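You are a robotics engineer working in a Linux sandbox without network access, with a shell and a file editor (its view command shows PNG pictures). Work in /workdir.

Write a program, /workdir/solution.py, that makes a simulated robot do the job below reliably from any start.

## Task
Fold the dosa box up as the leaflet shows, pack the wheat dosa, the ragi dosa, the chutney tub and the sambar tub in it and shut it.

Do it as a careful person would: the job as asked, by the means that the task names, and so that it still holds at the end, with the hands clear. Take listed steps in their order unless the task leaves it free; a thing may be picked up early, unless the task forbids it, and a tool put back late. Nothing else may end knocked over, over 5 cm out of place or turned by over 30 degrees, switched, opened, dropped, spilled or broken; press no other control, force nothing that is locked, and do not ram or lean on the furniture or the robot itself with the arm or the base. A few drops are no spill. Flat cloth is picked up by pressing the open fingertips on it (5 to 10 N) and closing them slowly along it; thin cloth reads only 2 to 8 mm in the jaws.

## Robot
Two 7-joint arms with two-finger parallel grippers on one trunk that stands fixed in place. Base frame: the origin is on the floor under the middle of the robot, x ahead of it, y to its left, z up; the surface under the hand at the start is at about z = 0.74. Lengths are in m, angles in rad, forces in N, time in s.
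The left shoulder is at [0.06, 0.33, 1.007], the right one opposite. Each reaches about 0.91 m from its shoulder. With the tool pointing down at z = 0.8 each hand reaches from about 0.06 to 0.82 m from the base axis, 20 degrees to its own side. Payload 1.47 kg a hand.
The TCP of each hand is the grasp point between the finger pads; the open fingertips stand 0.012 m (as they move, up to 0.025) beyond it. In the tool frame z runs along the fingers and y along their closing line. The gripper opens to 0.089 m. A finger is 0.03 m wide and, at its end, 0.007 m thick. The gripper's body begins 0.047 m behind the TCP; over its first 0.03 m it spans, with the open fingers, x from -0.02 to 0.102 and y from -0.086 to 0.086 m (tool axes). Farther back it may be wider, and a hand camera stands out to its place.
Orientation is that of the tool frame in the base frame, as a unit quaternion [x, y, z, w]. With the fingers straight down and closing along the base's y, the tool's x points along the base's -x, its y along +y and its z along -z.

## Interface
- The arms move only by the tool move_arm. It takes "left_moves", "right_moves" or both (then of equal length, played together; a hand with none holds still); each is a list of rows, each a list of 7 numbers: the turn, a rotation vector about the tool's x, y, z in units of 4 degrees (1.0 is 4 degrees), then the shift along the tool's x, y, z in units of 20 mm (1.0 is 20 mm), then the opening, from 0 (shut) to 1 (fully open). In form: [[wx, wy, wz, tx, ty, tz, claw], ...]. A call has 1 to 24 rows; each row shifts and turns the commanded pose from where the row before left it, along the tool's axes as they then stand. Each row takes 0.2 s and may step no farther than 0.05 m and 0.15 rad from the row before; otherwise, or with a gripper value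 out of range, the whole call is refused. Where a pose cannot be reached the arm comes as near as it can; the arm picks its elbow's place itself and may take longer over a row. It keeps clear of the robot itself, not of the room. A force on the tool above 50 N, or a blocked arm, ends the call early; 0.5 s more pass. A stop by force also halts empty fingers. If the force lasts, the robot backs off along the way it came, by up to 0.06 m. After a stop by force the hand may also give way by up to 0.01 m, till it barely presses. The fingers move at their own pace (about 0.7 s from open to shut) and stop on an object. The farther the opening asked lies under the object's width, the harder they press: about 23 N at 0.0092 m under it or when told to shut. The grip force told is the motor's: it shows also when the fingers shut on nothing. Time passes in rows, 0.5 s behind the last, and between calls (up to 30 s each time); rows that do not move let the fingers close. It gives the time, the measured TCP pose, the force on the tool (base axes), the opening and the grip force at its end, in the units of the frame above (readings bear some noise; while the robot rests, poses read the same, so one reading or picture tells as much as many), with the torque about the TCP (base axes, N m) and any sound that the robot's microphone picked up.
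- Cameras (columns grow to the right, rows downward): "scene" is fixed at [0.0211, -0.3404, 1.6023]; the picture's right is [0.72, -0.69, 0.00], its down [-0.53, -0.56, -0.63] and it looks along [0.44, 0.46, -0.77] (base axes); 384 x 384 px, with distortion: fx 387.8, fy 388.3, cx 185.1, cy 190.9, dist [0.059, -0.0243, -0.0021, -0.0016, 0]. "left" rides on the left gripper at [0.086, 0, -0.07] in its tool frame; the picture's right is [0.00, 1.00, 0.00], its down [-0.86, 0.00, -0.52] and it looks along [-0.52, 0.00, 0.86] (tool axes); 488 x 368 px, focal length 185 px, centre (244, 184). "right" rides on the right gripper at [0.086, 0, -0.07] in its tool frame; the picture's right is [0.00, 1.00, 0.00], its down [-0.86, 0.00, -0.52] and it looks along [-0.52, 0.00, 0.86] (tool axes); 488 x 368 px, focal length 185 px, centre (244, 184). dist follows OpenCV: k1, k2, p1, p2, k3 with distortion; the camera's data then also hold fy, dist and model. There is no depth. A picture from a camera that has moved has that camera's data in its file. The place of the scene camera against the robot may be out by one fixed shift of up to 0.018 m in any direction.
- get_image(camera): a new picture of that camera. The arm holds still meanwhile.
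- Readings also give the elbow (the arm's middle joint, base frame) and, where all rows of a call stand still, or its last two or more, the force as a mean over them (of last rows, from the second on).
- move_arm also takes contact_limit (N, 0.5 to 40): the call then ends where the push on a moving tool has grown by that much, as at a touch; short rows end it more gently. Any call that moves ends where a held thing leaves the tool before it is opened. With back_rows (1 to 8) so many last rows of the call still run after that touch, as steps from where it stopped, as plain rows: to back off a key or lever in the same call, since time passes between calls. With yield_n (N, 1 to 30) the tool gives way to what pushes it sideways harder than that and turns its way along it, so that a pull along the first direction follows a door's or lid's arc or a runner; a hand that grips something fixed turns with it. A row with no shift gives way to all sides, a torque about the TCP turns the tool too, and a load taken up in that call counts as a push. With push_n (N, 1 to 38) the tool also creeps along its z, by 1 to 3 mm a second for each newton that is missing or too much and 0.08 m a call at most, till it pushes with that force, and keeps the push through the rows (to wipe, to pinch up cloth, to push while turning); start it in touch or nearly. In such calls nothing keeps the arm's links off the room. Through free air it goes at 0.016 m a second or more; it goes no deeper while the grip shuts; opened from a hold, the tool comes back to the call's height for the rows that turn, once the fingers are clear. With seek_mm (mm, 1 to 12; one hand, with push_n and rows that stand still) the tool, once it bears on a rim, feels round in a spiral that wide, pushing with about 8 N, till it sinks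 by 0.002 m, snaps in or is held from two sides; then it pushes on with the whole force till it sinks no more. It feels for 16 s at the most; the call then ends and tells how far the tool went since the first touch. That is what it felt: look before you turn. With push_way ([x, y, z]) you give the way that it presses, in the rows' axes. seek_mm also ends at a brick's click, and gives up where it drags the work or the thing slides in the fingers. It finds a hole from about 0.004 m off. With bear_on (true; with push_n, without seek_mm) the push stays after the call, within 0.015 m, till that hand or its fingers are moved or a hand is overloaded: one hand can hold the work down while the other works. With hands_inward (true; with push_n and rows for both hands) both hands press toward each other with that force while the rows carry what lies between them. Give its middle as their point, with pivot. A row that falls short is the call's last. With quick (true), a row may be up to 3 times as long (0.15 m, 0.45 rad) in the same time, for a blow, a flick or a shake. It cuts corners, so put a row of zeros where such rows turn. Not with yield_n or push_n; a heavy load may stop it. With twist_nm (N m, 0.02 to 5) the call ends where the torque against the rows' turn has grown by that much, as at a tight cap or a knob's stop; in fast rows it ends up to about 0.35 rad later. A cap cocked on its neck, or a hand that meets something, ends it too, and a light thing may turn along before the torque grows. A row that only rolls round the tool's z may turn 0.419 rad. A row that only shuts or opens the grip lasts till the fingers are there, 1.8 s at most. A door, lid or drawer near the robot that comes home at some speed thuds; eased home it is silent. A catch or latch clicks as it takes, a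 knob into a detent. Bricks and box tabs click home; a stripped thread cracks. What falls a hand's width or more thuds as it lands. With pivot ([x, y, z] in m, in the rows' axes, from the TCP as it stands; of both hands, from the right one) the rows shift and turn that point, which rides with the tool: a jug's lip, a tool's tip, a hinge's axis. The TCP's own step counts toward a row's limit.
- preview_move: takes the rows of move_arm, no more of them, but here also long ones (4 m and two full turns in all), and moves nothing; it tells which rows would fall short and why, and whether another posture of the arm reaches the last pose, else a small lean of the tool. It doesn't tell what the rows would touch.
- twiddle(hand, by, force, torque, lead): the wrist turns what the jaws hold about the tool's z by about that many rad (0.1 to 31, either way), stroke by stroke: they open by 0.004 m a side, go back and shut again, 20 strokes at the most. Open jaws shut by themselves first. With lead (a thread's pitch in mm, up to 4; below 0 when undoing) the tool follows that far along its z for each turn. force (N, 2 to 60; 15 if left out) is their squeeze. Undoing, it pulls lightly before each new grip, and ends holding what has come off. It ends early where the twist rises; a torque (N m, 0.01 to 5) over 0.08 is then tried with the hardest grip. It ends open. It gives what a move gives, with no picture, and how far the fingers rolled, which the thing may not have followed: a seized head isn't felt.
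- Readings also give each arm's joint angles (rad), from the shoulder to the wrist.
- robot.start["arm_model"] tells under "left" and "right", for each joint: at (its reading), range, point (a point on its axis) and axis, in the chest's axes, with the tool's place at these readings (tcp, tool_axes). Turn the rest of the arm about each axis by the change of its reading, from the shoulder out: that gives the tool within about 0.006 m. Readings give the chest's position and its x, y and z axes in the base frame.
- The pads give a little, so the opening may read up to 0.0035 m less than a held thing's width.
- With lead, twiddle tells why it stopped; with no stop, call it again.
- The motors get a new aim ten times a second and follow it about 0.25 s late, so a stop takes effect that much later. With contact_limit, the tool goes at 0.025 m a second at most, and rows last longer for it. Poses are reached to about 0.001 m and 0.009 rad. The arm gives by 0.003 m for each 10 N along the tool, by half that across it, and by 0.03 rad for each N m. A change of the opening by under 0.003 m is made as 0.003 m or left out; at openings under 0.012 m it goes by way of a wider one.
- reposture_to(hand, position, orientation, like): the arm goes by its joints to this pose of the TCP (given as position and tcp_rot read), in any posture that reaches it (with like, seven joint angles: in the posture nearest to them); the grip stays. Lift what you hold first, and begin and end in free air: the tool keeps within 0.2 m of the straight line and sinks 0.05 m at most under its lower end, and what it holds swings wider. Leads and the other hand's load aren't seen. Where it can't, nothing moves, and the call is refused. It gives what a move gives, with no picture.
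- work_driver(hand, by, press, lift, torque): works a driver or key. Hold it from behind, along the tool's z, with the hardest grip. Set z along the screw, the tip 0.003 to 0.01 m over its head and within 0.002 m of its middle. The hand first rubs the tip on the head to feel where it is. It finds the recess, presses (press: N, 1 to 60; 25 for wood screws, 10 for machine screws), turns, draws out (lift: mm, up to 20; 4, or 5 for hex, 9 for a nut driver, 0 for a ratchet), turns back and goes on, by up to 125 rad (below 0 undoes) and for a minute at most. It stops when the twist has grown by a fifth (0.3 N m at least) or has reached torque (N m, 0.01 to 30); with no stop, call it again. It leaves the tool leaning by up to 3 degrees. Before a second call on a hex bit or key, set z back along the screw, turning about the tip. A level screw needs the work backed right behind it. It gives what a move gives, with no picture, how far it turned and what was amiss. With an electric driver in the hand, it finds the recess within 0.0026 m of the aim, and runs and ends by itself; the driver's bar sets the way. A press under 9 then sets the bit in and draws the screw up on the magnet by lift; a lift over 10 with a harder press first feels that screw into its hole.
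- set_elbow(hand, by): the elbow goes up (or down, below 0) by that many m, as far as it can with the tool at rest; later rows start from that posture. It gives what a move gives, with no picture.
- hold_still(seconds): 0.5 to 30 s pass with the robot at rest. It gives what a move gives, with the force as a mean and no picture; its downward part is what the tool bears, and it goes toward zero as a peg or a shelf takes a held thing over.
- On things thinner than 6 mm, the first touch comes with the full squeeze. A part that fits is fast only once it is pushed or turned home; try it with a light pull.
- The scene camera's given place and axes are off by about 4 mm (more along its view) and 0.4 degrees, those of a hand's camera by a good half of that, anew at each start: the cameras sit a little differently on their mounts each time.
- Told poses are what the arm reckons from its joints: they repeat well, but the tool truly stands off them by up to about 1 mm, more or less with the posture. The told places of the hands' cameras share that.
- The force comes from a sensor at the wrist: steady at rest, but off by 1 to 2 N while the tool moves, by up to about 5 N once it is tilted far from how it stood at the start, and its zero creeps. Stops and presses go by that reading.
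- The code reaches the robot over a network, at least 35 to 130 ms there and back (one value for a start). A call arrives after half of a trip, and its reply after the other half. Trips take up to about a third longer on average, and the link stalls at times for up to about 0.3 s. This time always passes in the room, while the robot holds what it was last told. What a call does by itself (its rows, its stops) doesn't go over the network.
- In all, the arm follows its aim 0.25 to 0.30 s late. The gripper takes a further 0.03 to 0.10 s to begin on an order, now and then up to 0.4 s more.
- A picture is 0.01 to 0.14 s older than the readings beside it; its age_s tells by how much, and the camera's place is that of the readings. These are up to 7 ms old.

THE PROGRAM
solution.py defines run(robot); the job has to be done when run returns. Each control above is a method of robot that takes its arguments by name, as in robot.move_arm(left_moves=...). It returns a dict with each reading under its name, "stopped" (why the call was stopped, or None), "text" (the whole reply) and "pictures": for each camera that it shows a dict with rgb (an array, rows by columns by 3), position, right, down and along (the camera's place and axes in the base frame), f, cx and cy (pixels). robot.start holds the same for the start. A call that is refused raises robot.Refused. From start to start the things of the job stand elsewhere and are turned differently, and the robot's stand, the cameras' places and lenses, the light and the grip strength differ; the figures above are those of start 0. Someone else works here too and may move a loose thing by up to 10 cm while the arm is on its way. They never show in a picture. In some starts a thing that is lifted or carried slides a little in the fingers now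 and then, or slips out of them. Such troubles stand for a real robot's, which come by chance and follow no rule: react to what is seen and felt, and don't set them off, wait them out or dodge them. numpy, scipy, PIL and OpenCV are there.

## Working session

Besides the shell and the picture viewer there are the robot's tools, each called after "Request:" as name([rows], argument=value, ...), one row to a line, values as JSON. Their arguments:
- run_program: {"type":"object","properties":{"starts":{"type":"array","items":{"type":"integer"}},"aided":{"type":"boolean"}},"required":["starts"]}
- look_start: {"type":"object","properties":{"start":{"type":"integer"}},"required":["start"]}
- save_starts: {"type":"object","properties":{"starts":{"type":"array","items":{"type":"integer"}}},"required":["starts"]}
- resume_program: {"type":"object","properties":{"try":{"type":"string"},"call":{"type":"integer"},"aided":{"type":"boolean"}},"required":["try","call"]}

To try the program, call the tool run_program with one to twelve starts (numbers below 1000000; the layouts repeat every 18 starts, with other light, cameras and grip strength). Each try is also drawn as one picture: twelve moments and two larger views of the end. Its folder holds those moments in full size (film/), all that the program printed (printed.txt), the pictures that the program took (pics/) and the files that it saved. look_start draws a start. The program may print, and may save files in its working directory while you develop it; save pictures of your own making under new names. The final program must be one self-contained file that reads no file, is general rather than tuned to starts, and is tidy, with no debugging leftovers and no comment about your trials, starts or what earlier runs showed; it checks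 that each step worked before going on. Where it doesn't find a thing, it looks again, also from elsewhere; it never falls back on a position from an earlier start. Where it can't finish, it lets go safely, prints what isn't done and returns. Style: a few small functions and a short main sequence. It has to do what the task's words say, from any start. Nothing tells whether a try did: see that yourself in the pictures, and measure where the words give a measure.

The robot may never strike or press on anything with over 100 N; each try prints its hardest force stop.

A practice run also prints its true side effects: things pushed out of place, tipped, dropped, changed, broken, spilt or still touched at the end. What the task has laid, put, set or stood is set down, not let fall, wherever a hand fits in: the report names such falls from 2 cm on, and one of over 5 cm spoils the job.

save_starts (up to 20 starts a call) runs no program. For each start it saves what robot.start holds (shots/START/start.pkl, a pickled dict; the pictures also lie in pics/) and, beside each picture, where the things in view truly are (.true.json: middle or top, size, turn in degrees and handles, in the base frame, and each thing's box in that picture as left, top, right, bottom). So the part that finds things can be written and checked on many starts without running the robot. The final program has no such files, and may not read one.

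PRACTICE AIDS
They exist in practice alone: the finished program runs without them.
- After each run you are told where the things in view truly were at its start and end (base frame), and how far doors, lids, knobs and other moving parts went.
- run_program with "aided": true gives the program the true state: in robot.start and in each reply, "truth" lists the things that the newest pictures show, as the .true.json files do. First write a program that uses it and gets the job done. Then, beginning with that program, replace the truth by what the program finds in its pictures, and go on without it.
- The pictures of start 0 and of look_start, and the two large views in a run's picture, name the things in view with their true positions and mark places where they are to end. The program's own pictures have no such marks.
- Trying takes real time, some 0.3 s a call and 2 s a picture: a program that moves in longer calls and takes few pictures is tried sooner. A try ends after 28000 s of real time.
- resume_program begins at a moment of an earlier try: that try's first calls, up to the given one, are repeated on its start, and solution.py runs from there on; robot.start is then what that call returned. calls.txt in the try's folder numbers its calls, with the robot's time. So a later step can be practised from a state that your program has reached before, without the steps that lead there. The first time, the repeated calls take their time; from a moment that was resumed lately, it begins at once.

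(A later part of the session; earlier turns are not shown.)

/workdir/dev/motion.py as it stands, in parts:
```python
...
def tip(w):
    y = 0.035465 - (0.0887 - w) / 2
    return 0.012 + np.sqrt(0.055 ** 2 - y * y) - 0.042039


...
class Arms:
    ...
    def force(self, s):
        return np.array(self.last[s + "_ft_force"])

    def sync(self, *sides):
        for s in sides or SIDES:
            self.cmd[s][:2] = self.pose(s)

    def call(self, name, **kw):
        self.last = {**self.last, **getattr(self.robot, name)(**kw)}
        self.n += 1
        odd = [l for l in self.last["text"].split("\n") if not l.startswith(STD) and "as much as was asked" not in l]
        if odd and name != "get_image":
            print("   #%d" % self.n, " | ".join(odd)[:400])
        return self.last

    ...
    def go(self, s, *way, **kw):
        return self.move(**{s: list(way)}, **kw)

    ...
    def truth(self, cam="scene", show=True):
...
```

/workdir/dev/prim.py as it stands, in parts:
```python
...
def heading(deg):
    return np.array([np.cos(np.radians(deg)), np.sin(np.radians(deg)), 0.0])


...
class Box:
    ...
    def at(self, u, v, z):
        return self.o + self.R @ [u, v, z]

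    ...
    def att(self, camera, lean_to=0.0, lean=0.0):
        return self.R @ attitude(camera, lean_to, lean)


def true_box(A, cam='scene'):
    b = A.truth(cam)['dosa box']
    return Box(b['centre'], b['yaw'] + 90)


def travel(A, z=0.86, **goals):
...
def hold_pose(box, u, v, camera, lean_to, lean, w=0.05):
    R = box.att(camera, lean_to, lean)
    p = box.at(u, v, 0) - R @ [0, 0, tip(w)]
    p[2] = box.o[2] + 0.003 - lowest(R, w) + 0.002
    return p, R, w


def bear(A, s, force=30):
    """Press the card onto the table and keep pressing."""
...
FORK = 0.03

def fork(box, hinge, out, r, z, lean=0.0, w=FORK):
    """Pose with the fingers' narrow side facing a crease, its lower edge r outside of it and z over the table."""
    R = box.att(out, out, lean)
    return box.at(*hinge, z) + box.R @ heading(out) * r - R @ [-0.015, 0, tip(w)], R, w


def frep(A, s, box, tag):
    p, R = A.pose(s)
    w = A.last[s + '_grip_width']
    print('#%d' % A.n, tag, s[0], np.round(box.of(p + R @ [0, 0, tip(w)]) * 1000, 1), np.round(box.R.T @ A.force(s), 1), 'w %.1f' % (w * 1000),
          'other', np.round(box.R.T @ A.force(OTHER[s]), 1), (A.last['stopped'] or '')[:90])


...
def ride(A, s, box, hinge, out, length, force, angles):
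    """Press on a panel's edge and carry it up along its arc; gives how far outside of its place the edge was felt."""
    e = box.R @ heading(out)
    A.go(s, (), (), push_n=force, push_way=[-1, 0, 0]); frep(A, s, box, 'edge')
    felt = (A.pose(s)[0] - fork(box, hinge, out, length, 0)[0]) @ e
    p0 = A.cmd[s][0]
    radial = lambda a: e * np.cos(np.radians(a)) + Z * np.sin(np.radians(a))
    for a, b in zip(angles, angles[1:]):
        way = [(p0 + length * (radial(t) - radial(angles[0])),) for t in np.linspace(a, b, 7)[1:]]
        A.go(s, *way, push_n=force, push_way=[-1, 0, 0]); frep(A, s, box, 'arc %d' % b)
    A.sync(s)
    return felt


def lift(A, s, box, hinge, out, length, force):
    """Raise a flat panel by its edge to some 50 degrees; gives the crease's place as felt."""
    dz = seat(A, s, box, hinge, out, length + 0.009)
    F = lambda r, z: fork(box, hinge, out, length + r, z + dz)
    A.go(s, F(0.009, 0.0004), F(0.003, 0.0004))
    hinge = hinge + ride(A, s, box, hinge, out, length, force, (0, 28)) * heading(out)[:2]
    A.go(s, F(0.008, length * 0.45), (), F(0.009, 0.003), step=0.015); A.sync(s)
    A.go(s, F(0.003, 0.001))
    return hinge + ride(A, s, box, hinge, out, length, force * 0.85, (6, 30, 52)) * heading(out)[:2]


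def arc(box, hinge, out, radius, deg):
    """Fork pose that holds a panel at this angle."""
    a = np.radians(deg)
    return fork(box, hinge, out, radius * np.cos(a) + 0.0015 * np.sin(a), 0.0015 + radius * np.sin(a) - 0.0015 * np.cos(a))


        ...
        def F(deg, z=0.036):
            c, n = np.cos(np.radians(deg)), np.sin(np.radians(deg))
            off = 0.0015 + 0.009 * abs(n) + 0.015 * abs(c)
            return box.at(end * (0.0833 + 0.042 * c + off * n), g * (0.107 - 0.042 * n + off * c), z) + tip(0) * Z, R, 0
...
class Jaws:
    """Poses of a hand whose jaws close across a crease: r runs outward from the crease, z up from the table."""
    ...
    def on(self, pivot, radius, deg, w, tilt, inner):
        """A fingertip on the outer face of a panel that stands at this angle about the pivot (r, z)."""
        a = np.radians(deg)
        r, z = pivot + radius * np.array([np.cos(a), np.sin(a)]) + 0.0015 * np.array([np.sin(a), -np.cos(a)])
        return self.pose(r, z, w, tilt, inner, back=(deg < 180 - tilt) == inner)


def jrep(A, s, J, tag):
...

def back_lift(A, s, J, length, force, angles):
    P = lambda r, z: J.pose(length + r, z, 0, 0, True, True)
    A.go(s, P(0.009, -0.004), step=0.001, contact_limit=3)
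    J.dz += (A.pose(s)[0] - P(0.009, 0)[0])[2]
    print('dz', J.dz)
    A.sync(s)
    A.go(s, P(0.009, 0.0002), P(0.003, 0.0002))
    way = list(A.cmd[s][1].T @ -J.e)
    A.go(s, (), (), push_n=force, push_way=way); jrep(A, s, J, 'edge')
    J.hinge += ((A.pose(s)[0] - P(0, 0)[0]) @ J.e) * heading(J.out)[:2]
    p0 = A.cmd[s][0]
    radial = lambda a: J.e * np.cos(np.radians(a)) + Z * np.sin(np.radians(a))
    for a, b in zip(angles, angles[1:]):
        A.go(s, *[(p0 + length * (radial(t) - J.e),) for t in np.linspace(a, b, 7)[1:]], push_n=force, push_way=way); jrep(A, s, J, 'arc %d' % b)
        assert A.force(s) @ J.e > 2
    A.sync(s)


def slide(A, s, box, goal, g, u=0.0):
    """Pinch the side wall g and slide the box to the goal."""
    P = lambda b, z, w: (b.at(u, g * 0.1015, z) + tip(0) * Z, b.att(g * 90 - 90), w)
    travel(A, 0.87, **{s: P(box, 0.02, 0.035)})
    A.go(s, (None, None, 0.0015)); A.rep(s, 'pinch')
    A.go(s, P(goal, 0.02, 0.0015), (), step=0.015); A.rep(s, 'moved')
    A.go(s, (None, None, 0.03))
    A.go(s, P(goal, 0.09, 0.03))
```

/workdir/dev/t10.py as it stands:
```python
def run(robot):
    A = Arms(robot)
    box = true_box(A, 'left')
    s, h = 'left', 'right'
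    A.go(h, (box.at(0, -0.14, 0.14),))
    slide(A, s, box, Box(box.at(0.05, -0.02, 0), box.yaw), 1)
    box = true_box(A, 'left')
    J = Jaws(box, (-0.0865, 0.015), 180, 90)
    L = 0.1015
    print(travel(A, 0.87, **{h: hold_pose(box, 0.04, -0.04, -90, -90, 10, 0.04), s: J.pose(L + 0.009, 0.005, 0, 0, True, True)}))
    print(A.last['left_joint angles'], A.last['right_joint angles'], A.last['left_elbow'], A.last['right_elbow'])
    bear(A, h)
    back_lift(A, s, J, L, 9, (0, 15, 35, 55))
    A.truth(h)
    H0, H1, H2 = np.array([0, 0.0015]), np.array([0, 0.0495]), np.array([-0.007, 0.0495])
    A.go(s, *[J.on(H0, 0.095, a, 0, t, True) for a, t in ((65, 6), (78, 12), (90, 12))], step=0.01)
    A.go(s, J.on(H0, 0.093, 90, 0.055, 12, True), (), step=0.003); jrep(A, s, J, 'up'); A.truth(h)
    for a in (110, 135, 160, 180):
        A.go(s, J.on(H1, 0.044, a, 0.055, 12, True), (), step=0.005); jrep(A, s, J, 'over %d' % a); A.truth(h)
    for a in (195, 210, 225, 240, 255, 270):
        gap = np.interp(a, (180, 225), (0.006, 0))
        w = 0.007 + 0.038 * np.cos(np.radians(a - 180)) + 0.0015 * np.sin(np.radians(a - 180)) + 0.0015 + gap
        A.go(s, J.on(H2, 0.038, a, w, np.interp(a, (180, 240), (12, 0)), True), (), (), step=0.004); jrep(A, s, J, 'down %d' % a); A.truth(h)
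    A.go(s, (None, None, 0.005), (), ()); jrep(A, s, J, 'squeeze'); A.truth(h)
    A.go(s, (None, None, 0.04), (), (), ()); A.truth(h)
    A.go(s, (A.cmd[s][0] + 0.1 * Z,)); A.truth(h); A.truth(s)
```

```bash
cd /workdir
python3 - <<'E'
s=open('/workdir/dev/prim.py').read()
# fork with camera inward option
s=s.replace('''def fork(box, hinge, out, r, z, lean=0.0, w=FORK):
    """Pose with the fingers' narrow side facing a crease, its lower edge r outside of it and z over the table."""
    R = box.att(out, out, lean)
    return box.at(*hinge, z) + box.R @ heading(out) * r - R @ [-0.015, 0, tip(w)], R, w
''','''FLIP = [False]


def fork(box, hinge, out, r, z, lean=0.0, w=FORK):
    """Pose with the fingers' narrow side facing a crease, its lower edge r outside of it and z over the table."""
    R = box.att(out + 180 * FLIP[0], out, lean)
    return box.at(*hinge, z) + box.R @ heading(out) * r - R @ [0.015 if FLIP[0] else -0.015, 0, tip(w)], R, w
''')
s=s.replace("push_way=[-1, 0, 0]","push_way=[1 if FLIP[0] else -1, 0, 0]")
s=s.replace("""frep(A, s, box, 'arc %d' % b)
    A.sync(s)
    return felt""","""frep(A, s, box, 'arc %d' % b)
        assert A.force(s) @ e > 1.5
    A.sync(s)
    return felt""")
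i=s.index('def back_lift');j=s.index('def slide')
s=s[:i]+s[j:]
open('/workdir/dev/prim.py','w').write(s)
s=open('/workdir/dev/t10.py').read()
i=s.index("    J = Jaws(");k=s.index("    for a in (110")
s=s[:i]+'''    FLIP[0] = True
    hinge, out, L = np.array([-0.0865, 0.015]), 180, 0.1015
    print(travel(A, 0.87, **{h: hold_pose(box, 0.04, -0.045, -90, -90, 10, 0.04), s: fork(box, hinge, out, L + 0.009, 0.005)}))
    bear(A, h)
    hinge = lift(A, s, box, hinge, out, L, 8)
    A.truth(h)
    A.go(s, *[arc(box, hinge, out, 0.092, a) for a in (65, 78, 90)], step=0.01)
    A.call('hold_still', seconds=3); frep(A, s, box, 'up'); A.truth(h)
    A.go(s, arc(box, hinge, out, 0.092, 70), fork(box, hinge, out, 0.085, 0.08), step=0.02)
    J = Jaws(box, (hinge[0], 0.04), 180, 90)
    H0, H1, H2 = np.array([0, 0.0015]), np.array([0, 0.0495]), np.array([-0.007, 0.0495])
    print(travel(A, 0.87, **{s: J.on(H0, 0.1, 38, 0.03, 10, True)})); A.truth(h)
    A.go(s, *[J.on(H0, 0.092, a, w, 12, True) for a, w in ((50, 0.03), (65, 0.04), (78, 0.05), (90, 0.055))], (), step=0.01); jrep(A, s, J, 'up'); A.truth(h)
'''+s[k:]
s=s[:s.index("    A.go(h, (box.at(0, -0.14")]+s[s.index("    FLIP[0] = True"):]
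open('/workdir/dev/t10.py','w').write(s)
E
sed -n 80,86p runs/016_start0/calls.txt; cat dev/motion.py dev/prim.py dev/t10.py > solution.py
```

```text
80 141.8 s move_arm
81 143.1 s move_arm
82 144.1 s move_arm
83 144.1 s get_image
84 145.0 s move_arm
85 148.6 s move_arm
86 149.6 s move_arm
```

Request:
resume_program(try="runs/016_start0", call=83, aided=true)

```text
start 0: the program crashed; ended at 154 s after 8 calls; force stops 0; side effects: dosa box is still touched; picture: runs/017_start0/film.png
truly, at the start (base frame, m): dosa box middle [0.447, 0.21, 0.741], turned -105.0 degrees; wheat dosa middle [0.412, -0.051, 0.765], turned -161.0 degrees; dosa box inside top [0.448, 0.209, 0.743], turned -105.0 degrees; ragi dosa middle [0.431, -0.118, 0.765], turned -166.0 degrees; chutney tub middle [0.501, -0.195, 0.767], turned -164.0 degrees; sambar tub middle [0.414, -0.221, 0.767], turned -164.0 degrees; dosa box left back ear middle [0.586, 0.302, 0.741], turned to 0.0 degrees (shut 90.0, open 0.0); dosa box back wall middle [0.554, 0.181, 0.741], turned to -0.0 degrees (shut 90.0, open 0.0); dosa box left lid wing middle [0.688, 0.264, 0.741], turned to 0.0 degrees (shut 90.0, open 0.0); dosa box lid middle [0.656, 0.154, 0.741], turned to 0.0 degrees (shut 90.0, open 0.0); dosa box left side middle [0.479, 0.331, 0.741], turned to 0.0 degrees (shut 90.0, open 0.0); parts board middle [0.438, -0.141, 0.745], turned -164.0 degrees; dosa box right back ear middle [0.521, 0.06, 0.741], turned to 0.0 degrees (shut 90.0, open 0.0); dosa box lid flap middle [0.753, 0.127, 0.741], turned to 0.0 degrees (shut 90.0, open 0.0); dosa box right lid wing middle [0.629, 0.041, 0.741], turned to 0.0 degrees (shut 90.0, open 0.0); dosa box right side middle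 [0.414, 0.088, 0.741], turned to 0.0 degrees (shut 90.0, open 0.0)
truly, at the end (base frame, m): dosa box middle [0.497, 0.183, 0.741], turned -105.0 degrees; wheat dosa middle [0.412, -0.051, 0.765], turned -161.0 degrees; dosa box inside top [0.498, 0.183, 0.743], turned -105.0 degrees; ragi dosa middle [0.431, -0.118, 0.765], turned -166.0 degrees; chutney tub middle [0.501, -0.195, 0.767], turned -164.0 degrees; sambar tub middle [0.414, -0.221, 0.767], turned -164.0 degrees; dosa box right back ear middle [0.566, 0.08, 0.769], turned to 65.7 degrees (shut 90.0, open 0.0); dosa box right side middle [0.469, 0.081, 0.765], turned to 80.9 degrees (shut 90.0, open 0.0); dosa box inner wall middle [0.337, 0.226, 0.742], turned to 0.1 degrees (shut 90.0, open 0.0); dosa box wall top middle [0.363, 0.219, 0.742], turned to -0.1 degrees (shut 90.0, open 0.0); dosa box back wall middle [0.604, 0.154, 0.742], turned to 0.0 degrees (shut 90.0, open 0.0); dosa box front wall middle [0.39, 0.212, 0.742], turned to 0.1 degrees (shut 90.0, open 0.0); dosa box left front ear middle [0.426, 0.284, 0.769], turned to 66.6 degrees (shut 90.0, open 0.0); dosa box right front ear middle [0.385, 0.132, 0.769], turned to 67.4 degrees (shut 90.0, open 0.0); dosa box left back ear middle [0.608, 0.236, 0.769], turned to 67.8 degrees (shut 90.0, open 0.0); dosa box left side middle [0.524, 0.285, 0.765], turned to 81.3 degrees (shut 90.0, open 0.0)
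truly, parts that move: dosa box left back ear turns from 90 (shut) to 0 (open) degrees: 0 at the start, 0 to 67.9 on the way, 67.8 at the end; dosa box back wall turns from 90 (shut) to 0 (open) degrees: -0 at the start, -0.1 to -0 on the way, 0 at the end; dosa box left lid wing turns from 90 (shut) to 0 (open) degrees: 0 at the start, 0 to 0 on the way, 0 at the end; dosa box lid turns from 90 (shut) to 0 (open) degrees: 0 at the start, 0 to 0 on the way, 0 at the end; dosa box left side turns from 90 (shut) to 0 (open) degrees: 0 at the start, 0 to 90.3 on the way, 81.3 at the end; dosa box right back ear turns from 90 (shut) to 0 (open) degrees: 0 at the start, 0 to 65.7 on the way, 65.7 at the end; dosa box lid flap turns from 90 (shut) to 0 (open) degrees: 0 at the start, 0 to 0 on the way, 0 at the end; dosa box right lid wing turns from 90 (shut) to 0 (open) degrees: 0 at the start, 0 to 0 on the way, 0 at the end
   truth ([0.495, 0.182, 0.742], -105.0, 0) lbe=68 lfe=67 ls=81 rbe=66 rfe=67 rs=81
None
   bear right [-2.6 -2.6 11.9]
#7 edge l [-201.7   15.4    0.3] [-3.5 -0.   1.8] w 30.1 other [-5.3 -7.9 30.7] 
#8 arc 28 l [-187.9   15.3   48.3] [-0.2 -0.5  0.5] w 30.1 other [-4.8 -7.  30.3] 
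Traceback (most recent call last):
  File "solution.py", line 367, in run
    hinge = lift(A, s, box, hinge, out, L, 8)
  File "solution.py", line 279, in lift
    hinge = hinge + ride(A, s, box, hinge, out, length, force, (0, 28)) * heading(out)[:2]
                    ~~~~^^^^^^^^^^^^^^^^^^^^^^^^^^^^^^^^^^^^^^^^^^^^^^^
  File "solution.py", line 269, in ride
    assert A.force(s) @ e > 1.5
           ^^^^^^^^^^^^^^^^^^^^
AssertionError
```

```bash
cd /workdir; python3 - <<'E'
s=open('/workdir/dev/prim.py').read()
s=s.replace("""    A.go(s, (), (), push_n=force, push_way=[1 if FLIP[0] else -1, 0, 0]); frep(A, s, box, 'edge')
""","""    for _ in range(4):
        A.go(s, *[()] * 4, push_n=force, push_way=[1 if FLIP[0] else -1, 0, 0]); frep(A, s, box, 'edge')
        if A.force(s) @ e > 0.8 * force:
            break
""")
s=s.replace("for t in np.linspace(a, b, 7)[1:]]\n        A.go(s, *way, push_n","for t in a + (b - a) * np.linspace(0, 1, 3 + int(np.radians(b - a) * length / 0.004))[1:] ** 1.3]\n        A.go(s, *way, push_n")
s=s.replace("    A.sync(s)\n    return dz","    A.sync(s); print('dz %.1f' % (dz * 1000))\n    return dz")
s=s.replace("F(0.009, 0.0004), F(0.003, 0.0004))","F(0.009, 0.0002), F(0.002, 0.0002))")
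open('/workdir/dev/prim.py','w').write(s)
E
sed -i 's/out, L, 8)/out, L, 11)/' dev/t10.py; cat dev/motion.py dev/prim.py dev/t10.py > solution.py
```

```text
(no output)
```

Request:
resume_program(try="runs/016_start0", call=83, aided=true)

```text
start 0: the program crashed; ended at 166 s after 13 calls; force stops 0; side effects: dosa box is still touched; picture: runs/018_start0/film.png
truly, at the start (base frame, m): dosa box middle [0.447, 0.21, 0.741], turned -105.0 degrees; wheat dosa middle [0.412, -0.051, 0.765], turned -161.0 degrees; dosa box inside top [0.448, 0.209, 0.743], turned -105.0 degrees; ragi dosa middle [0.431, -0.118, 0.765], turned -166.0 degrees; chutney tub middle [0.501, -0.195, 0.767], turned -164.0 degrees; sambar tub middle [0.414, -0.221, 0.767], turned -164.0 degrees; dosa box left back ear middle [0.586, 0.302, 0.741], turned to 0.0 degrees (shut 90.0, open 0.0); dosa box back wall middle [0.554, 0.181, 0.741], turned to -0.0 degrees (shut 90.0, open 0.0); dosa box left lid wing middle [0.688, 0.264, 0.741], turned to 0.0 degrees (shut 90.0, open 0.0); dosa box lid middle [0.656, 0.154, 0.741], turned to 0.0 degrees (shut 90.0, open 0.0); dosa box left side middle [0.479, 0.331, 0.741], turned to 0.0 degrees (shut 90.0, open 0.0); parts board middle [0.438, -0.141, 0.745], turned -164.0 degrees; dosa box right back ear middle [0.521, 0.06, 0.741], turned to 0.0 degrees (shut 90.0, open 0.0); dosa box lid flap middle [0.753, 0.127, 0.741], turned to 0.0 degrees (shut 90.0, open 0.0); dosa box right lid wing middle [0.629, 0.041, 0.741], turned to 0.0 degrees (shut 90.0, open 0.0); dosa box right side middle [0.414, 0.088, 0.741], turned to 0.0 degrees (shut 90.0, open 0.0)
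truly, at the end (base frame, m): dosa box middle [0.502, 0.183, 0.741], turned -105.0 degrees; wheat dosa middle [0.412, -0.051, 0.765], turned -161.0 degrees; dosa box inside top [0.504, 0.183, 0.743], turned -105.0 degrees; ragi dosa middle [0.431, -0.118, 0.765], turned -166.0 degrees; chutney tub middle [0.501, -0.195, 0.767], turned -164.0 degrees; sambar tub middle [0.414, -0.221, 0.767], turned -164.0 degrees; dosa box right back ear middle [0.572, 0.08, 0.769], turned to 65.7 degrees (shut 90.0, open 0.0); dosa box right side middle [0.474, 0.082, 0.765], turned to 80.9 degrees (shut 90.0, open 0.0); dosa box inner wall middle [0.343, 0.227, 0.746], turned to -1.1 degrees (shut 90.0, open 0.0); dosa box back wall middle [0.609, 0.154, 0.741], turned to 0.0 degrees (shut 90.0, open 0.0); dosa box wall top middle [0.369, 0.22, 0.745], turned to -1.5 degrees (shut 90.0, open 0.0); dosa box front wall middle [0.395, 0.212, 0.743], turned to 4.1 degrees (shut 90.0, open 0.0); dosa box left front ear middle [0.431, 0.284, 0.769], turned to 66.6 degrees (shut 90.0, open 0.0); dosa box right front ear middle [0.39, 0.132, 0.769], turned to 67.4 degrees (shut 90.0, open 0.0); dosa box left back ear middle [0.613, 0.236, 0.769], turned to 67.8 degrees (shut 90.0, open 0.0); dosa box left side middle [0.53, 0.285, 0.765], turned to 81.3 degrees (shut 90.0, open 0.0)
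truly, parts that move: dosa box left back ear turns from 90 (shut) to 0 (open) degrees: 0 at the start, 0 to 67.8 on the way, 67.8 at the end; dosa box back wall turns from 90 (shut) to 0 (open) degrees: -0 at the start, -0.1 to -0 on the way, 0 at the end; dosa box left lid wing turns from 90 (shut) to 0 (open) degrees: 0 at the start, 0 to 0 on the way, 0 at the end; dosa box lid turns from 90 (shut) to 0 (open) degrees: 0 at the start, -0.1 to 0 on the way, -0 at the end; dosa box left side turns from 90 (shut) to 0 (open) degrees: 0 at the start, 0 to 81.4 on the way, 81.3 at the end; dosa box right back ear turns from 90 (shut) to 0 (open) degrees: 0 at the start, 0 to 65.7 on the way, 65.7 at the end; dosa box lid flap turns from 90 (shut) to 0 (open) degrees: 0 at the start, 0 to 0 on the way, 0 at the end; dosa box right lid wing turns from 90 (shut) to 0 (open) degrees: 0 at the start, 0 to 0 on the way, 0 at the end
   truth ([0.495, 0.182, 0.742], -105.0, 0) lbe=68 lfe=67 ls=81 rbe=66 rfe=67 rs=81
None
   bear right [-1.9 -2.1 11.7]
dz 0.6
#7 edge l [-199.    14.8    0.3] [-9.6 -0.2  6.3] w 30.1 other [-2.9 -5.2 29.4] 
#8 arc 28 l [-183.5   15.1   46.4] [-6.8  1.5  1.4] w 29.5 other [-1.1 -3.9 28.4] 
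#11 edge l [-196.2   15.8    0.4] [-10.9   0.5   4.9] w 30.1 other [-0.8 -3.5 28.1] 
#12 arc 30 l [-186.3   16.1   40.3] [-7.6 -0.1  1.6] w 30.1 other [-0.5 -3.3 28. ] 
#13 arc 52 l [-159.    15.4   71.2] [-0.1 -0.4  0.6] w 30.1 other [-0.6 -3.4 28.1] 
Traceback (most recent call last):
  File "solution.py", line 370, in run
    hinge = lift(A, s, box, hinge, out, L, 11)
  File "solution.py", line 285, in lift
    return hinge + ride(A, s, box, hinge, out, length, force * 0.85, (6, 30, 52)) * heading(out)[:2]
                   ~~~~^^^^^^^^^^^^^^^^^^^^^^^^^^^^^^^^^^^^^^^^^^^^^^^^^^^^^^^^^^
  File "solution.py", line 272, in ride
    assert A.force(s) @ e > 1.5
           ^^^^^^^^^^^^^^^^^^^^
AssertionError
```

```bash
cd /workdir; python3 - <<'E'
s=open('/workdir/dev/prim.py').read()
s=s.replace("""frep(A, s, box, 'arc %d' % b)
        assert""","""frep(A, s, box, 'arc %d' % b); A.truth(s)
        assert""")
s=s.replace("""    A.go(s, F(0.008, length * 0.45), (), F(0.009, 0.003), step=0.015); A.sync(s)
    A.go(s, F(0.003, 0.001))
""","""    A.go(s, F(0.011, length * 0.45), step=0.015); A.sync(s); frep(A, s, box, 'off'); A.truth(s)
    A.go(s, F(0.009, length * 0.2), F(0.009, 0.001), F(0.003, 0.001), step=0.015); frep(A, s, box, 'low'); A.truth(s)
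""")
s=s.replace("(6, 30, 52)","(6, 25, 35, 45, 52)")
open('/workdir/dev/prim.py','w').write(s)
E
cat dev/motion.py dev/prim.py dev/t10.py > solution.py
```

```text
(no output)
```

Request:
resume_program(try="runs/016_start0", call=83, aided=true)

```text
start 0: the program ran to its end; ended at 217 s after 60 calls; force stops 0; side effects: dosa box is still touched; picture: runs/019_start0/film.png
truly, at the start (base frame, m): dosa box middle [0.447, 0.21, 0.741], turned -105.0 degrees; wheat dosa middle [0.412, -0.051, 0.765], turned -161.0 degrees; dosa box inside top [0.448, 0.209, 0.743], turned -105.0 degrees; ragi dosa middle [0.431, -0.118, 0.765], turned -166.0 degrees; chutney tub middle [0.501, -0.195, 0.767], turned -164.0 degrees; sambar tub middle [0.414, -0.221, 0.767], turned -164.0 degrees; dosa box left back ear middle [0.586, 0.302, 0.741], turned to 0.0 degrees (shut 90.0, open 0.0); dosa box back wall middle [0.554, 0.181, 0.741], turned to -0.0 degrees (shut 90.0, open 0.0); dosa box left lid wing middle [0.688, 0.264, 0.741], turned to 0.0 degrees (shut 90.0, open 0.0); dosa box lid middle [0.656, 0.154, 0.741], turned to 0.0 degrees (shut 90.0, open 0.0); dosa box left side middle [0.479, 0.331, 0.741], turned to 0.0 degrees (shut 90.0, open 0.0); parts board middle [0.438, -0.141, 0.745], turned -164.0 degrees; dosa box right back ear middle [0.521, 0.06, 0.741], turned to 0.0 degrees (shut 90.0, open 0.0); dosa box lid flap middle [0.753, 0.127, 0.741], turned to 0.0 degrees (shut 90.0, open 0.0); dosa box right lid wing middle [0.629, 0.041, 0.741], turned to 0.0 degrees (shut 90.0, open 0.0); dosa box right side middle [0.414, 0.088, 0.741], turned to 0.0 degrees (shut 90.0, open 0.0)
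truly, at the end (base frame, m): dosa box middle [0.503, 0.184, 0.741], turned -105.0 degrees; wheat dosa middle [0.412, -0.051, 0.765], turned -161.0 degrees; dosa box inside top [0.504, 0.183, 0.743], turned -105.0 degrees; ragi dosa middle [0.431, -0.118, 0.765], turned -166.0 degrees; chutney tub middle [0.501, -0.195, 0.767], turned -164.0 degrees; sambar tub middle [0.414, -0.221, 0.767], turned -164.0 degrees; dosa box right back ear middle [0.572, 0.081, 0.769], turned to 65.7 degrees (shut 90.0, open 0.0); dosa box right side middle [0.475, 0.082, 0.765], turned to 80.5 degrees (shut 90.0, open 0.0); dosa box inner wall middle [0.391, 0.214, 0.805], turned to 1.0 degrees (shut 90.0, open 0.0); dosa box back wall middle [0.61, 0.155, 0.741], turned to 0.0 degrees (shut 90.0, open 0.0); dosa box wall top middle [0.387, 0.215, 0.779], turned to 53.1 degrees (shut 90.0, open 0.0); dosa box left front ear middle [0.437, 0.282, 0.77], turned to 77.6 degrees (shut 90.0, open 0.0); dosa box front wall middle [0.403, 0.211, 0.759], turned to 44.8 degrees (shut 90.0, open 0.0); dosa box right front ear middle [0.396, 0.133, 0.77], turned to 77.5 degrees (shut 90.0, open 0.0); dosa box left back ear middle [0.614, 0.237, 0.769], turned to 67.8 degrees (shut 90.0, open 0.0); dosa box left side middle [0.53, 0.285, 0.765], turned to 80.6 degrees (shut 90.0, open 0.0)
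truly, parts that move: dosa box left back ear turns from 90 (shut) to 0 (open) degrees: 0 at the start, 0 to 67.8 on the way, 67.8 at the end; dosa box back wall turns from 90 (shut) to 0 (open) degrees: -0 at the start, -0.1 to -0 on the way, 0 at the end; dosa box left lid wing turns from 90 (shut) to 0 (open) degrees: 0 at the start, 0 to 0 on the way, 0 at the end; dosa box lid turns from 90 (shut) to 0 (open) degrees: 0 at the start, -0.1 to 0 on the way, -0 at the end; dosa box left side turns from 90 (shut) to 0 (open) degrees: 0 at the start, 0 to 90 on the way, 80.6 at the end; dosa box right back ear turns from 90 (shut) to 0 (open) degrees: 0 at the start, 0 to 65.7 on the way, 65.7 at the end; dosa box lid flap turns from 90 (shut) to 0 (open) degrees: 0 at the start, 0 to 0 on the way, 0 at the end; dosa box right lid wing turns from 90 (shut) to 0 (open) degrees: 0 at the start, 0 to 0 on the way, 0 at the end
1.6 2.2 grip 0.3 other [ 0.1 -2.4 27.4]
   truth ([0.503, 0.183, 0.741], -105.0, 0) fw=78 iw=6 lbe=68 lfe=85 ls=71 rbe=66 rfe=85 rs=72 wt=26
#35 over 135 out [28.5 71. ] in [-27.  83.] F r,z 0.7 4.7 grip 1.2 other [ 0.3 -2.6 27.3]
   truth ([0.503, 0.183, 0.741], -105.0, 0) fw=78 iw=10 lbe=68 lfe=85 ls=71 rbe=66 rfe=85 rs=72 wt=32
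#37 over 160 out [17.2 55.2] in [-39.8  67.8] F r,z -0.0 4.8 grip 1.4 other [ 0.2 -2.4 27.3]
   truth ([0.503, 0.183, 0.741], -105.0, 0) fw=72 iw=13 lbe=68 lfe=83 ls=71 rbe=66 rfe=83 rs=72 wt=46
#39 over 180 out [12.2 49.7] in [-57.7  64.8] F r,z 1.8 20.5 grip 13.7 other [ 0.5 -2.  27.1]
   truth ([0.503, 0.183, 0.741], -105.0, 0) fw=86 iw=4 lbe=68 lfe=97 ls=72 rbe=66 rfe=97 rs=72 wt=46
#41 down 195 out [17.9 44.2] in [-63.6  57.1] F r,z 1.0 14.9 grip 12.0 other [ 0.3 -2.3 27.2]
   truth ([0.503, 0.183, 0.741], -105.0, 0) fw=88 iw=7 lbe=68 lfe=100 ls=72 rbe=66 rfe=100 rs=72 wt=46
#43 down 210 out [19.4 42.7] in [-66.6  51.8] F r,z 0.3 18.3 grip 11.1 other [ 0.5 -1.9 27.1]
   truth ([0.503, 0.183, 0.741], -105.0, 0) fw=89 iw=8 lbe=68 lfe=103 ls=73 rbe=66 rfe=103 rs=73 wt=48
#45 down 225 out [19.1 42.7] in [-67.6  47.5] F r,z -0.4 27.1 grip 11.0 other [ 0.6 -1.6 26.6]
   truth ([0.503, 0.183, 0.741], -105.0, 0) fw=89 iw=7 lbe=68 lfe=105 ls=74 rbe=66 rfe=105 rs=74 wt=53
#47 down 240 out [21.5 43.3] in [-65.6  43.6] F r,z 0.3 34.1 grip 11.1 other [ 0.8 -1.4 26.6]
   truth ([0.503, 0.183, 0.741], -105.0, 0) fw=87 iw=5 lbe=68 lfe=104 ls=76 rbe=66 rfe=104 rs=76 wt=61
#49 down 255 out [28.4 27.1] in [-54.1  27.7] F r,z -1.6 11.0 grip 6.3 other [ 0.3 -2.1 27.3]
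   truth ([0.503, 0.184, 0.741], -105.0, 0) fw=79 iw=12 lbe=68 lfe=89 ls=90 rbe=66 rfe=89 rs=90 wt=93
#51 down 270 out [31.1 25.4] in [-50.1  25.8] F r,z -4.7 8.7 grip 3.7 other [ 0.4 -2.1 27.3]
   truth ([0.503, 0.184, 0.741], -105.0, 0) fw=79 iw=11 lbe=68 lfe=89 ls=90 rbe=66 rfe=89 rs=90 wt=94
#53 squeeze out [32.1 24.8] in [-49.4  25.3] F r,z -3.1 9.1 grip 4.7 other [ 0.4 -2.1 27.1]
   truth ([0.503, 0.184, 0.741], -105.0, 0) fw=78 iw=11 lbe=68 lfe=89 ls=90 rbe=66 rfe=89 rs=90 wt=94
   truth ([0.503, 0.184, 0.741], -105.0, 0) fw=80 iw=8 lbe=68 lfe=90 ls=90 rbe=66 rfe=90 rs=90 wt=95
   #57 stopped in row 3 (left hand): the held thing left the tool; the commanded pose is now the measured one
   truth ([0.503, 0.184, 0.741], -105.0, 0) fw=45 lbe=68 lfe=78 ls=81 rbe=66 rfe=78 rs=80 wt=53
   truth ([0.503, 0.184, 0.741], -105.0, 0) fw=45 lbe=68 lfe=78 ls=81 rbe=66 rfe=78 rs=80 wt=53
```

```bash
cd /workdir; head -30 runs/019_start0/printed.txt | cut -c1-150; python3 -c "
import cv2,numpy as np,glob
fs=sorted(glob.glob('runs/019_start0/pics/*_right.png'))[-14:]
fs=[fs[i] for i in (0,2,4,5,8,9,11,13)]+sorted(glob.glob('runs/019_start0/pics/*_left.png'))[-1:]
ims=[cv2.imread(f)[::-1,::-1] for f in fs]
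cv2.imwrite('/tmp/a.png',np.vstack([np.hstack(ims[i:i+3]) for i in range(0,len(ims),3)]))
"
```

```text
   truth ([0.495, 0.182, 0.742], -105.0, 0) lbe=68 lfe=67 ls=81 rbe=66 rfe=67 rs=81
None
   bear right [-1.9 -2.1 11.7]
dz 0.6
#7 edge l [-199.    14.8    0.3] [-9.6 -0.2  6.3] w 30.1 other [-2.9 -5.2 29.4] 
#8 arc 28 l [-183.5   15.2   46.6] [-6.9  1.9  1.5] w 30.1 other [-1.  -4.1 28.4] 
   truth ([0.501, 0.183, 0.741], -105.0, 0) fw=16 iw=12 lbe=68 lfe=67 ls=81 rbe=66 rfe=67 rs=81 wt=13
#10 off l [-205.    13.9   47.4] [ 0.2 -0.4  0.7] w 30.1 other [-0.7 -4.2 28. ] 
   truth ([0.501, 0.183, 0.741], -105.0, 0) lbe=68 lfe=67 ls=81 rbe=66 rfe=67 rs=81
#12 low l [-202.    15.3    1.6] [-0.1 -0.5  0.2] w 30.1 other [-1.4 -4.2 29.3] 
   truth ([0.501, 0.183, 0.741], -105.0, 0) lbe=68 lfe=67 ls=81 rbe=66 rfe=67 rs=81
#14 edge l [-196.1   15.6    0.3] [-11.5  -1.3   5.6] w 30.1 other [-0.7 -3.6 28. ] 
#15 arc 25 l [-189.8   15.9   31.7] [-8.2  0.2  1.5] w 30.1 other [-0.1 -3.2 27.8] 
   truth ([0.502, 0.183, 0.741], -105.0, 0) fw=11 iw=8 lbe=68 lfe=67 ls=81 rbe=66 rfe=67 rs=81 wt=8
#17 arc 35 l [-181.6   15.8   47.2] [-7.8  0.7  2. ] w 30.1 other [-0.1 -3.1 27.9] 
   truth ([0.502, 0.183, 0.741], -105.0, 0) fw=16 iw=12 lbe=68 lfe=67 ls=81 rbe=66 rfe=67 rs=81 wt=13
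#19 arc 45 l [-171.3   15.7   61.8] [-6.1  0.3  2.6] w 30.1 other [-0.1 -3.1 27.8] 
   truth ([0.503, 0.183, 0.741], -105.0, 0) fw=24 iw=14 lbe=68 lfe=67 ls=81 rbe=66 rfe=67 rs=81 wt=16
#21 arc 52 l [-161.8   15.4   70.5] [-6.4  1.1  3.8] w 30.1 other [ 0.1 -3.2 27.7] 
   truth ([0.503, 0.183, 0.741], -105.0, 0) fw=29 iw=14 lbe=68 lfe=67 ls=79 rbe=66 rfe=68 rs=80 wt=22
   truth ([0.503, 0.183, 0.741], -105.0, 0) fw=29 iw=14 lbe=68 lfe=67 ls=79 rbe=66 rfe=68 rs=80 wt=22
#25 up l [-93.9  14.7  95.2] [-1.7 -0.2  2.4] w 30.1 other [ 0.2 -3.  27.6] 
   truth ([0.503, 0.183, 0.741], -105.0, 0) fw=72 iw=9 lbe=68 lfe=83 ls=72 rbe=66 rfe=83 rs=72 wt=29
None
   truth ([0.503, 0.183, 0.741], -105.0, 0) fw=31 iw=3 lbe=68 lfe=67 ls=72 rbe=66 rfe=68 rs=72 wt=19
#31 up out [60.4 80.2] in [ 6.4 91.6] F r,z 1.8 1.0 grip 0.2 other [-0.2 -2.8 27.8]
   truth ([0.503, 0.183, 0.741], -105.0, 0) fw=71 iw=6 lbe=68 lfe=82 ls=71 rbe=66 rfe=82 rs=72 wt=24
#33 over 110 out [44.9 78.8] in [-9.4 90.2] F r,z 1.6 2.2 grip 0.3 other [ 0.1 -2.4 27.4]
   truth ([0.503, 0.183, 0.741], -105.0, 0) fw=78 iw=6 lbe=68 lfe=85 ls=71 rbe=66 rfe=85 rs=72 wt=26
#35 over 135 out [28.5 71. ] in [-27.  83.] F r,z 0.7 4.7 grip 1.2 other [ 0.3 -2.6 27.3]
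```

View /tmp/a.png

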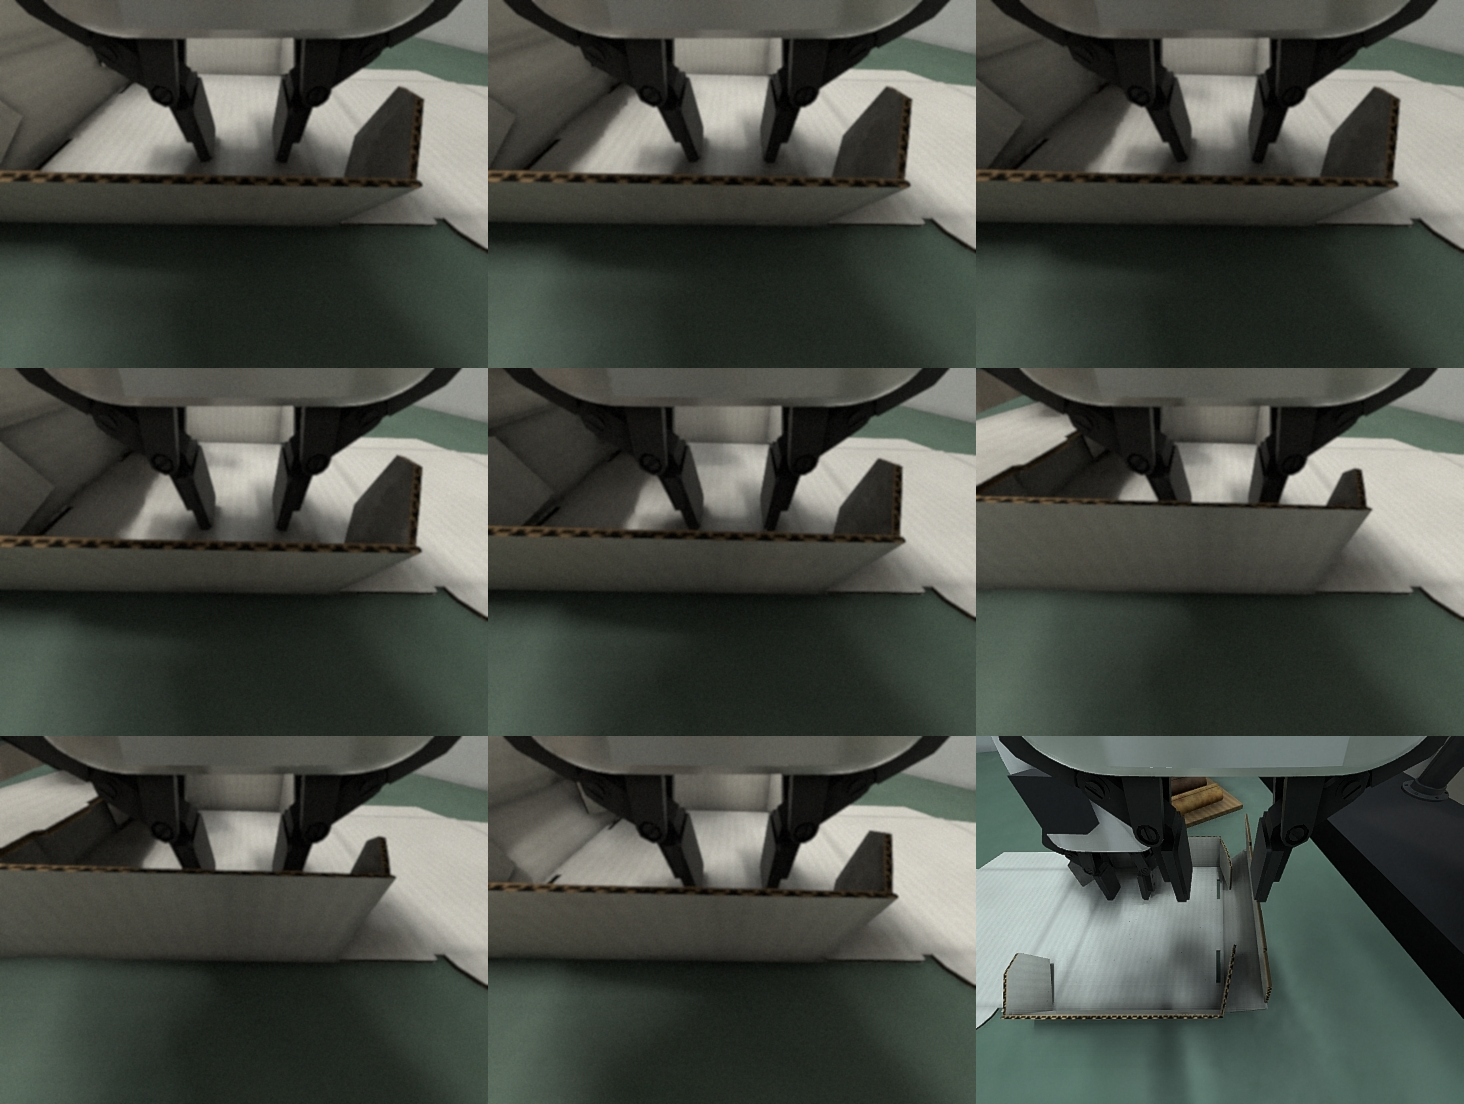

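```bash
cd /workdir
sed -n 106,116p runs/019_start0/calls.txt
cat > dev/t11.py <<'E'

def run(robot):
    A = Arms(robot)
    box = true_box(A, 'left')
    s, h = 'left', 'right'
    J = Jaws(box, (-0.0865, 0.04), 180, 90)
    H0, H1, H2 = np.array([0, 0.0015]), np.array([0, 0.0495]), np.array([-0.007, 0.0495])
    jrep(A, s, J, 'start')
    for a, w in ((45, 0.03), (55, 0.03), (65, 0.04), (78, 0.05), (90, 0.055)):
        A.go(s, J.on(H0, 0.092, a, w, 12, True), (), step=0.01); jrep(A, s, J, 'up'); A.truth(s)
E
cat dev/motion.py dev/prim.py dev/t11.py > solution.py
```

```text
106 169.1 s get_image
107 171.5 s move_arm
108 175.0 s hold_still
109 175.1 s get_image
110 176.7 s move_arm
111 178.3 s move_arm
112 181.8 s move_arm
113 181.8 s get_image
114 184.2 s move_arm
115 184.3 s get_image
116 185.9 s move_arm
```

Request:
resume_program(try="runs/019_start0", call=113, aided=true)

```text
start 0: the program ran to its end; ended at 188 s after 11 calls; force stops 0; side effects: dosa box is still touched; picture: runs/020_start0/film.png
truly, at the start (base frame, m): dosa box middle [0.447, 0.21, 0.741], turned -105.0 degrees; wheat dosa middle [0.412, -0.051, 0.765], turned -161.0 degrees; dosa box inside top [0.448, 0.209, 0.743], turned -105.0 degrees; ragi dosa middle [0.431, -0.118, 0.765], turned -166.0 degrees; chutney tub middle [0.501, -0.195, 0.767], turned -164.0 degrees; sambar tub middle [0.414, -0.221, 0.767], turned -164.0 degrees; dosa box left back ear middle [0.586, 0.302, 0.741], turned to 0.0 degrees (shut 90.0, open 0.0); dosa box back wall middle [0.554, 0.181, 0.741], turned to -0.0 degrees (shut 90.0, open 0.0); dosa box left lid wing middle [0.688, 0.264, 0.741], turned to 0.0 degrees (shut 90.0, open 0.0); dosa box lid middle [0.656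, 0.154, 0.741], turned to 0.0 degrees (shut 90.0, open 0.0); dosa box left side middle [0.479, 0.331, 0.741], turned to 0.0 degrees (shut 90.0, open 0.0); parts board middle [0.438, -0.141, 0.745], turned -164.0 degrees; dosa box right back ear middle [0.521, 0.06, 0.741], turned to 0.0 degrees (shut 90.0, open 0.0); dosa box lid flap middle [0.753, 0.127, 0.741], turned to 0.0 degrees (shut 90.0, open 0.0); dosa box right lid wing middle [0.629, 0.041, 0.741], turned to 0.0 degrees (shut 90.0, open 0.0); dosa box right side middle [0.414, 0.088, 0.741], turned to 0.0 degrees (shut 90.0, open 0.0)
truly, at the end (base frame, m): dosa box middle [0.503, 0.184, 0.741], turned -105.0 degrees; wheat dosa middle [0.412, -0.051, 0.765], turned -161.0 degrees; dosa box inside top [0.505, 0.183, 0.743], turned -105.0 degrees; ragi dosa middle [0.431, -0.118, 0.765], turned -166.0 degrees; chutney tub middle [0.501, -0.195, 0.767], turned -164.0 degrees; sambar tub middle [0.414, -0.221, 0.767], turned -164.0 degrees; dosa box right back ear middle [0.571, 0.076, 0.772], turned to 65.7 degrees (shut 90.0, open 0.0); dosa box inner wall middle [0.365, 0.222, 0.795], turned to 0.7 degrees (shut 90.0, open 0.0); dosa box right side middle [0.474, 0.078, 0.764], turned to 71.5 degrees (shut 90.0, open 0.0); dosa box wall top middle [0.381, 0.217, 0.774], turned to 13.8 degrees (shut 90.0, open 0.0); dosa box back wall middle [0.61, 0.154, 0.741], turned to 0.0 degrees (shut 90.0, open 0.0); dosa box left front ear middle [0.434, 0.29, 0.773], turned to 66.6 degrees (shut 90.0, open 0.0); dosa box front wall middle [0.401, 0.212, 0.756], turned to 37.7 degrees (shut 90.0, open 0.0); dosa box right front ear middle [0.39, 0.128, 0.773], turned to 67.4 degrees (shut 90.0, open 0.0);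 dosa box left back ear middle [0.616, 0.241, 0.772], turned to 67.8 degrees (shut 90.0, open 0.0); dosa box left side middle [0.532, 0.289, 0.764], turned to 71.3 degrees (shut 90.0, open 0.0)
truly, parts that move: dosa box left back ear turns from 90 (shut) to 0 (open) degrees: 0 at the start, 0 to 67.8 on the way, 67.8 at the end; dosa box back wall turns from 90 (shut) to 0 (open) degrees: -0 at the start, -0.1 to -0 on the way, 0 at the end; dosa box left lid wing turns from 90 (shut) to 0 (open) degrees: 0 at the start, 0 to 0 on the way, 0 at the end; dosa box lid turns from 90 (shut) to 0 (open) degrees: 0 at the start, -0.1 to 0 on the way, -0 at the end; dosa box left side turns from 90 (shut) to 0 (open) degrees: 0 at the start, 0 to 81.4 on the way, 71.3 at the end; dosa box right back ear turns from 90 (shut) to 0 (open) degrees: 0 at the start, 0 to 65.7 on the way, 65.7 at the end; dosa box lid flap turns from 90 (shut) to 0 (open) degrees: 0 at the start, 0 to 0 on the way, 0 at the end; dosa box right lid wing turns from 90 (shut) to 0 (open) degrees: 0 at the start, 0 to 0 on the way, 0 at the end
   truth ([0.503, 0.183, 0.741], -105.0, 0) fw=31 iw=3 lbe=68 lfe=67 ls=72 rbe=66 rfe=68 rs=72 wt=19
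#1 start out [113.   55.9] in [83.4 61.5] F r,z 2.8 3.5 grip 0.0 other [ 0.2 -2.6 27.6]
#2 up out [100.3  57.7] in [70.2 64. ] F r,z 2.2 1.7 grip 0.1 other [ 0.3 -2.3 27.3]
   truth ([0.503, 0.183, 0.741], -106.0, 0) fw=32 iw=2 lbe=68 lfe=67 ls=72 rbe=66 rfe=67 rs=72 wt=17
#4 up out [88.9 68.8] in [58.2 75.2] F r,z 2.0 1.8 grip 0.1 other [ 0.3 -2.2 27. ]
   truth ([0.503, 0.183, 0.741], -106.0, 0) fw=41 iw=2 lbe=68 lfe=67 ls=72 rbe=66 rfe=68 rs=72 wt=17
#6 up out [84.3 74.4] in [43.7 83.1] F r,z 2.1 2.0 grip 0.0 other [ 0.2 -2.2 27.5]
   truth ([0.503, 0.183, 0.741], -106.0, 0) fw=47 iw=4 lbe=68 lfe=71 ls=71 rbe=66 rfe=71 rs=72 wt=20
#8 up out [74.4 79.6] in [24.3 90.2] F r,z 1.9 2.3 grip 0.0 other [ 0.4 -2.4 27.4]
   truth ([0.503, 0.184, 0.741], -106.0, 0) fw=55 iw=5 lbe=68 lfe=75 ls=71 rbe=66 rfe=75 rs=72 wt=22
#10 up out [59.5 79.6] in [ 5.5 91.2] F r,z 0.3 0.2 grip 0.0 other [ 0.3 -2.1 27.2]
   truth ([0.503, 0.184, 0.741], -105.0, 0) fw=38 lbe=68 lfe=67 ls=71 rbe=66 rfe=67 rs=72 wt=14
```

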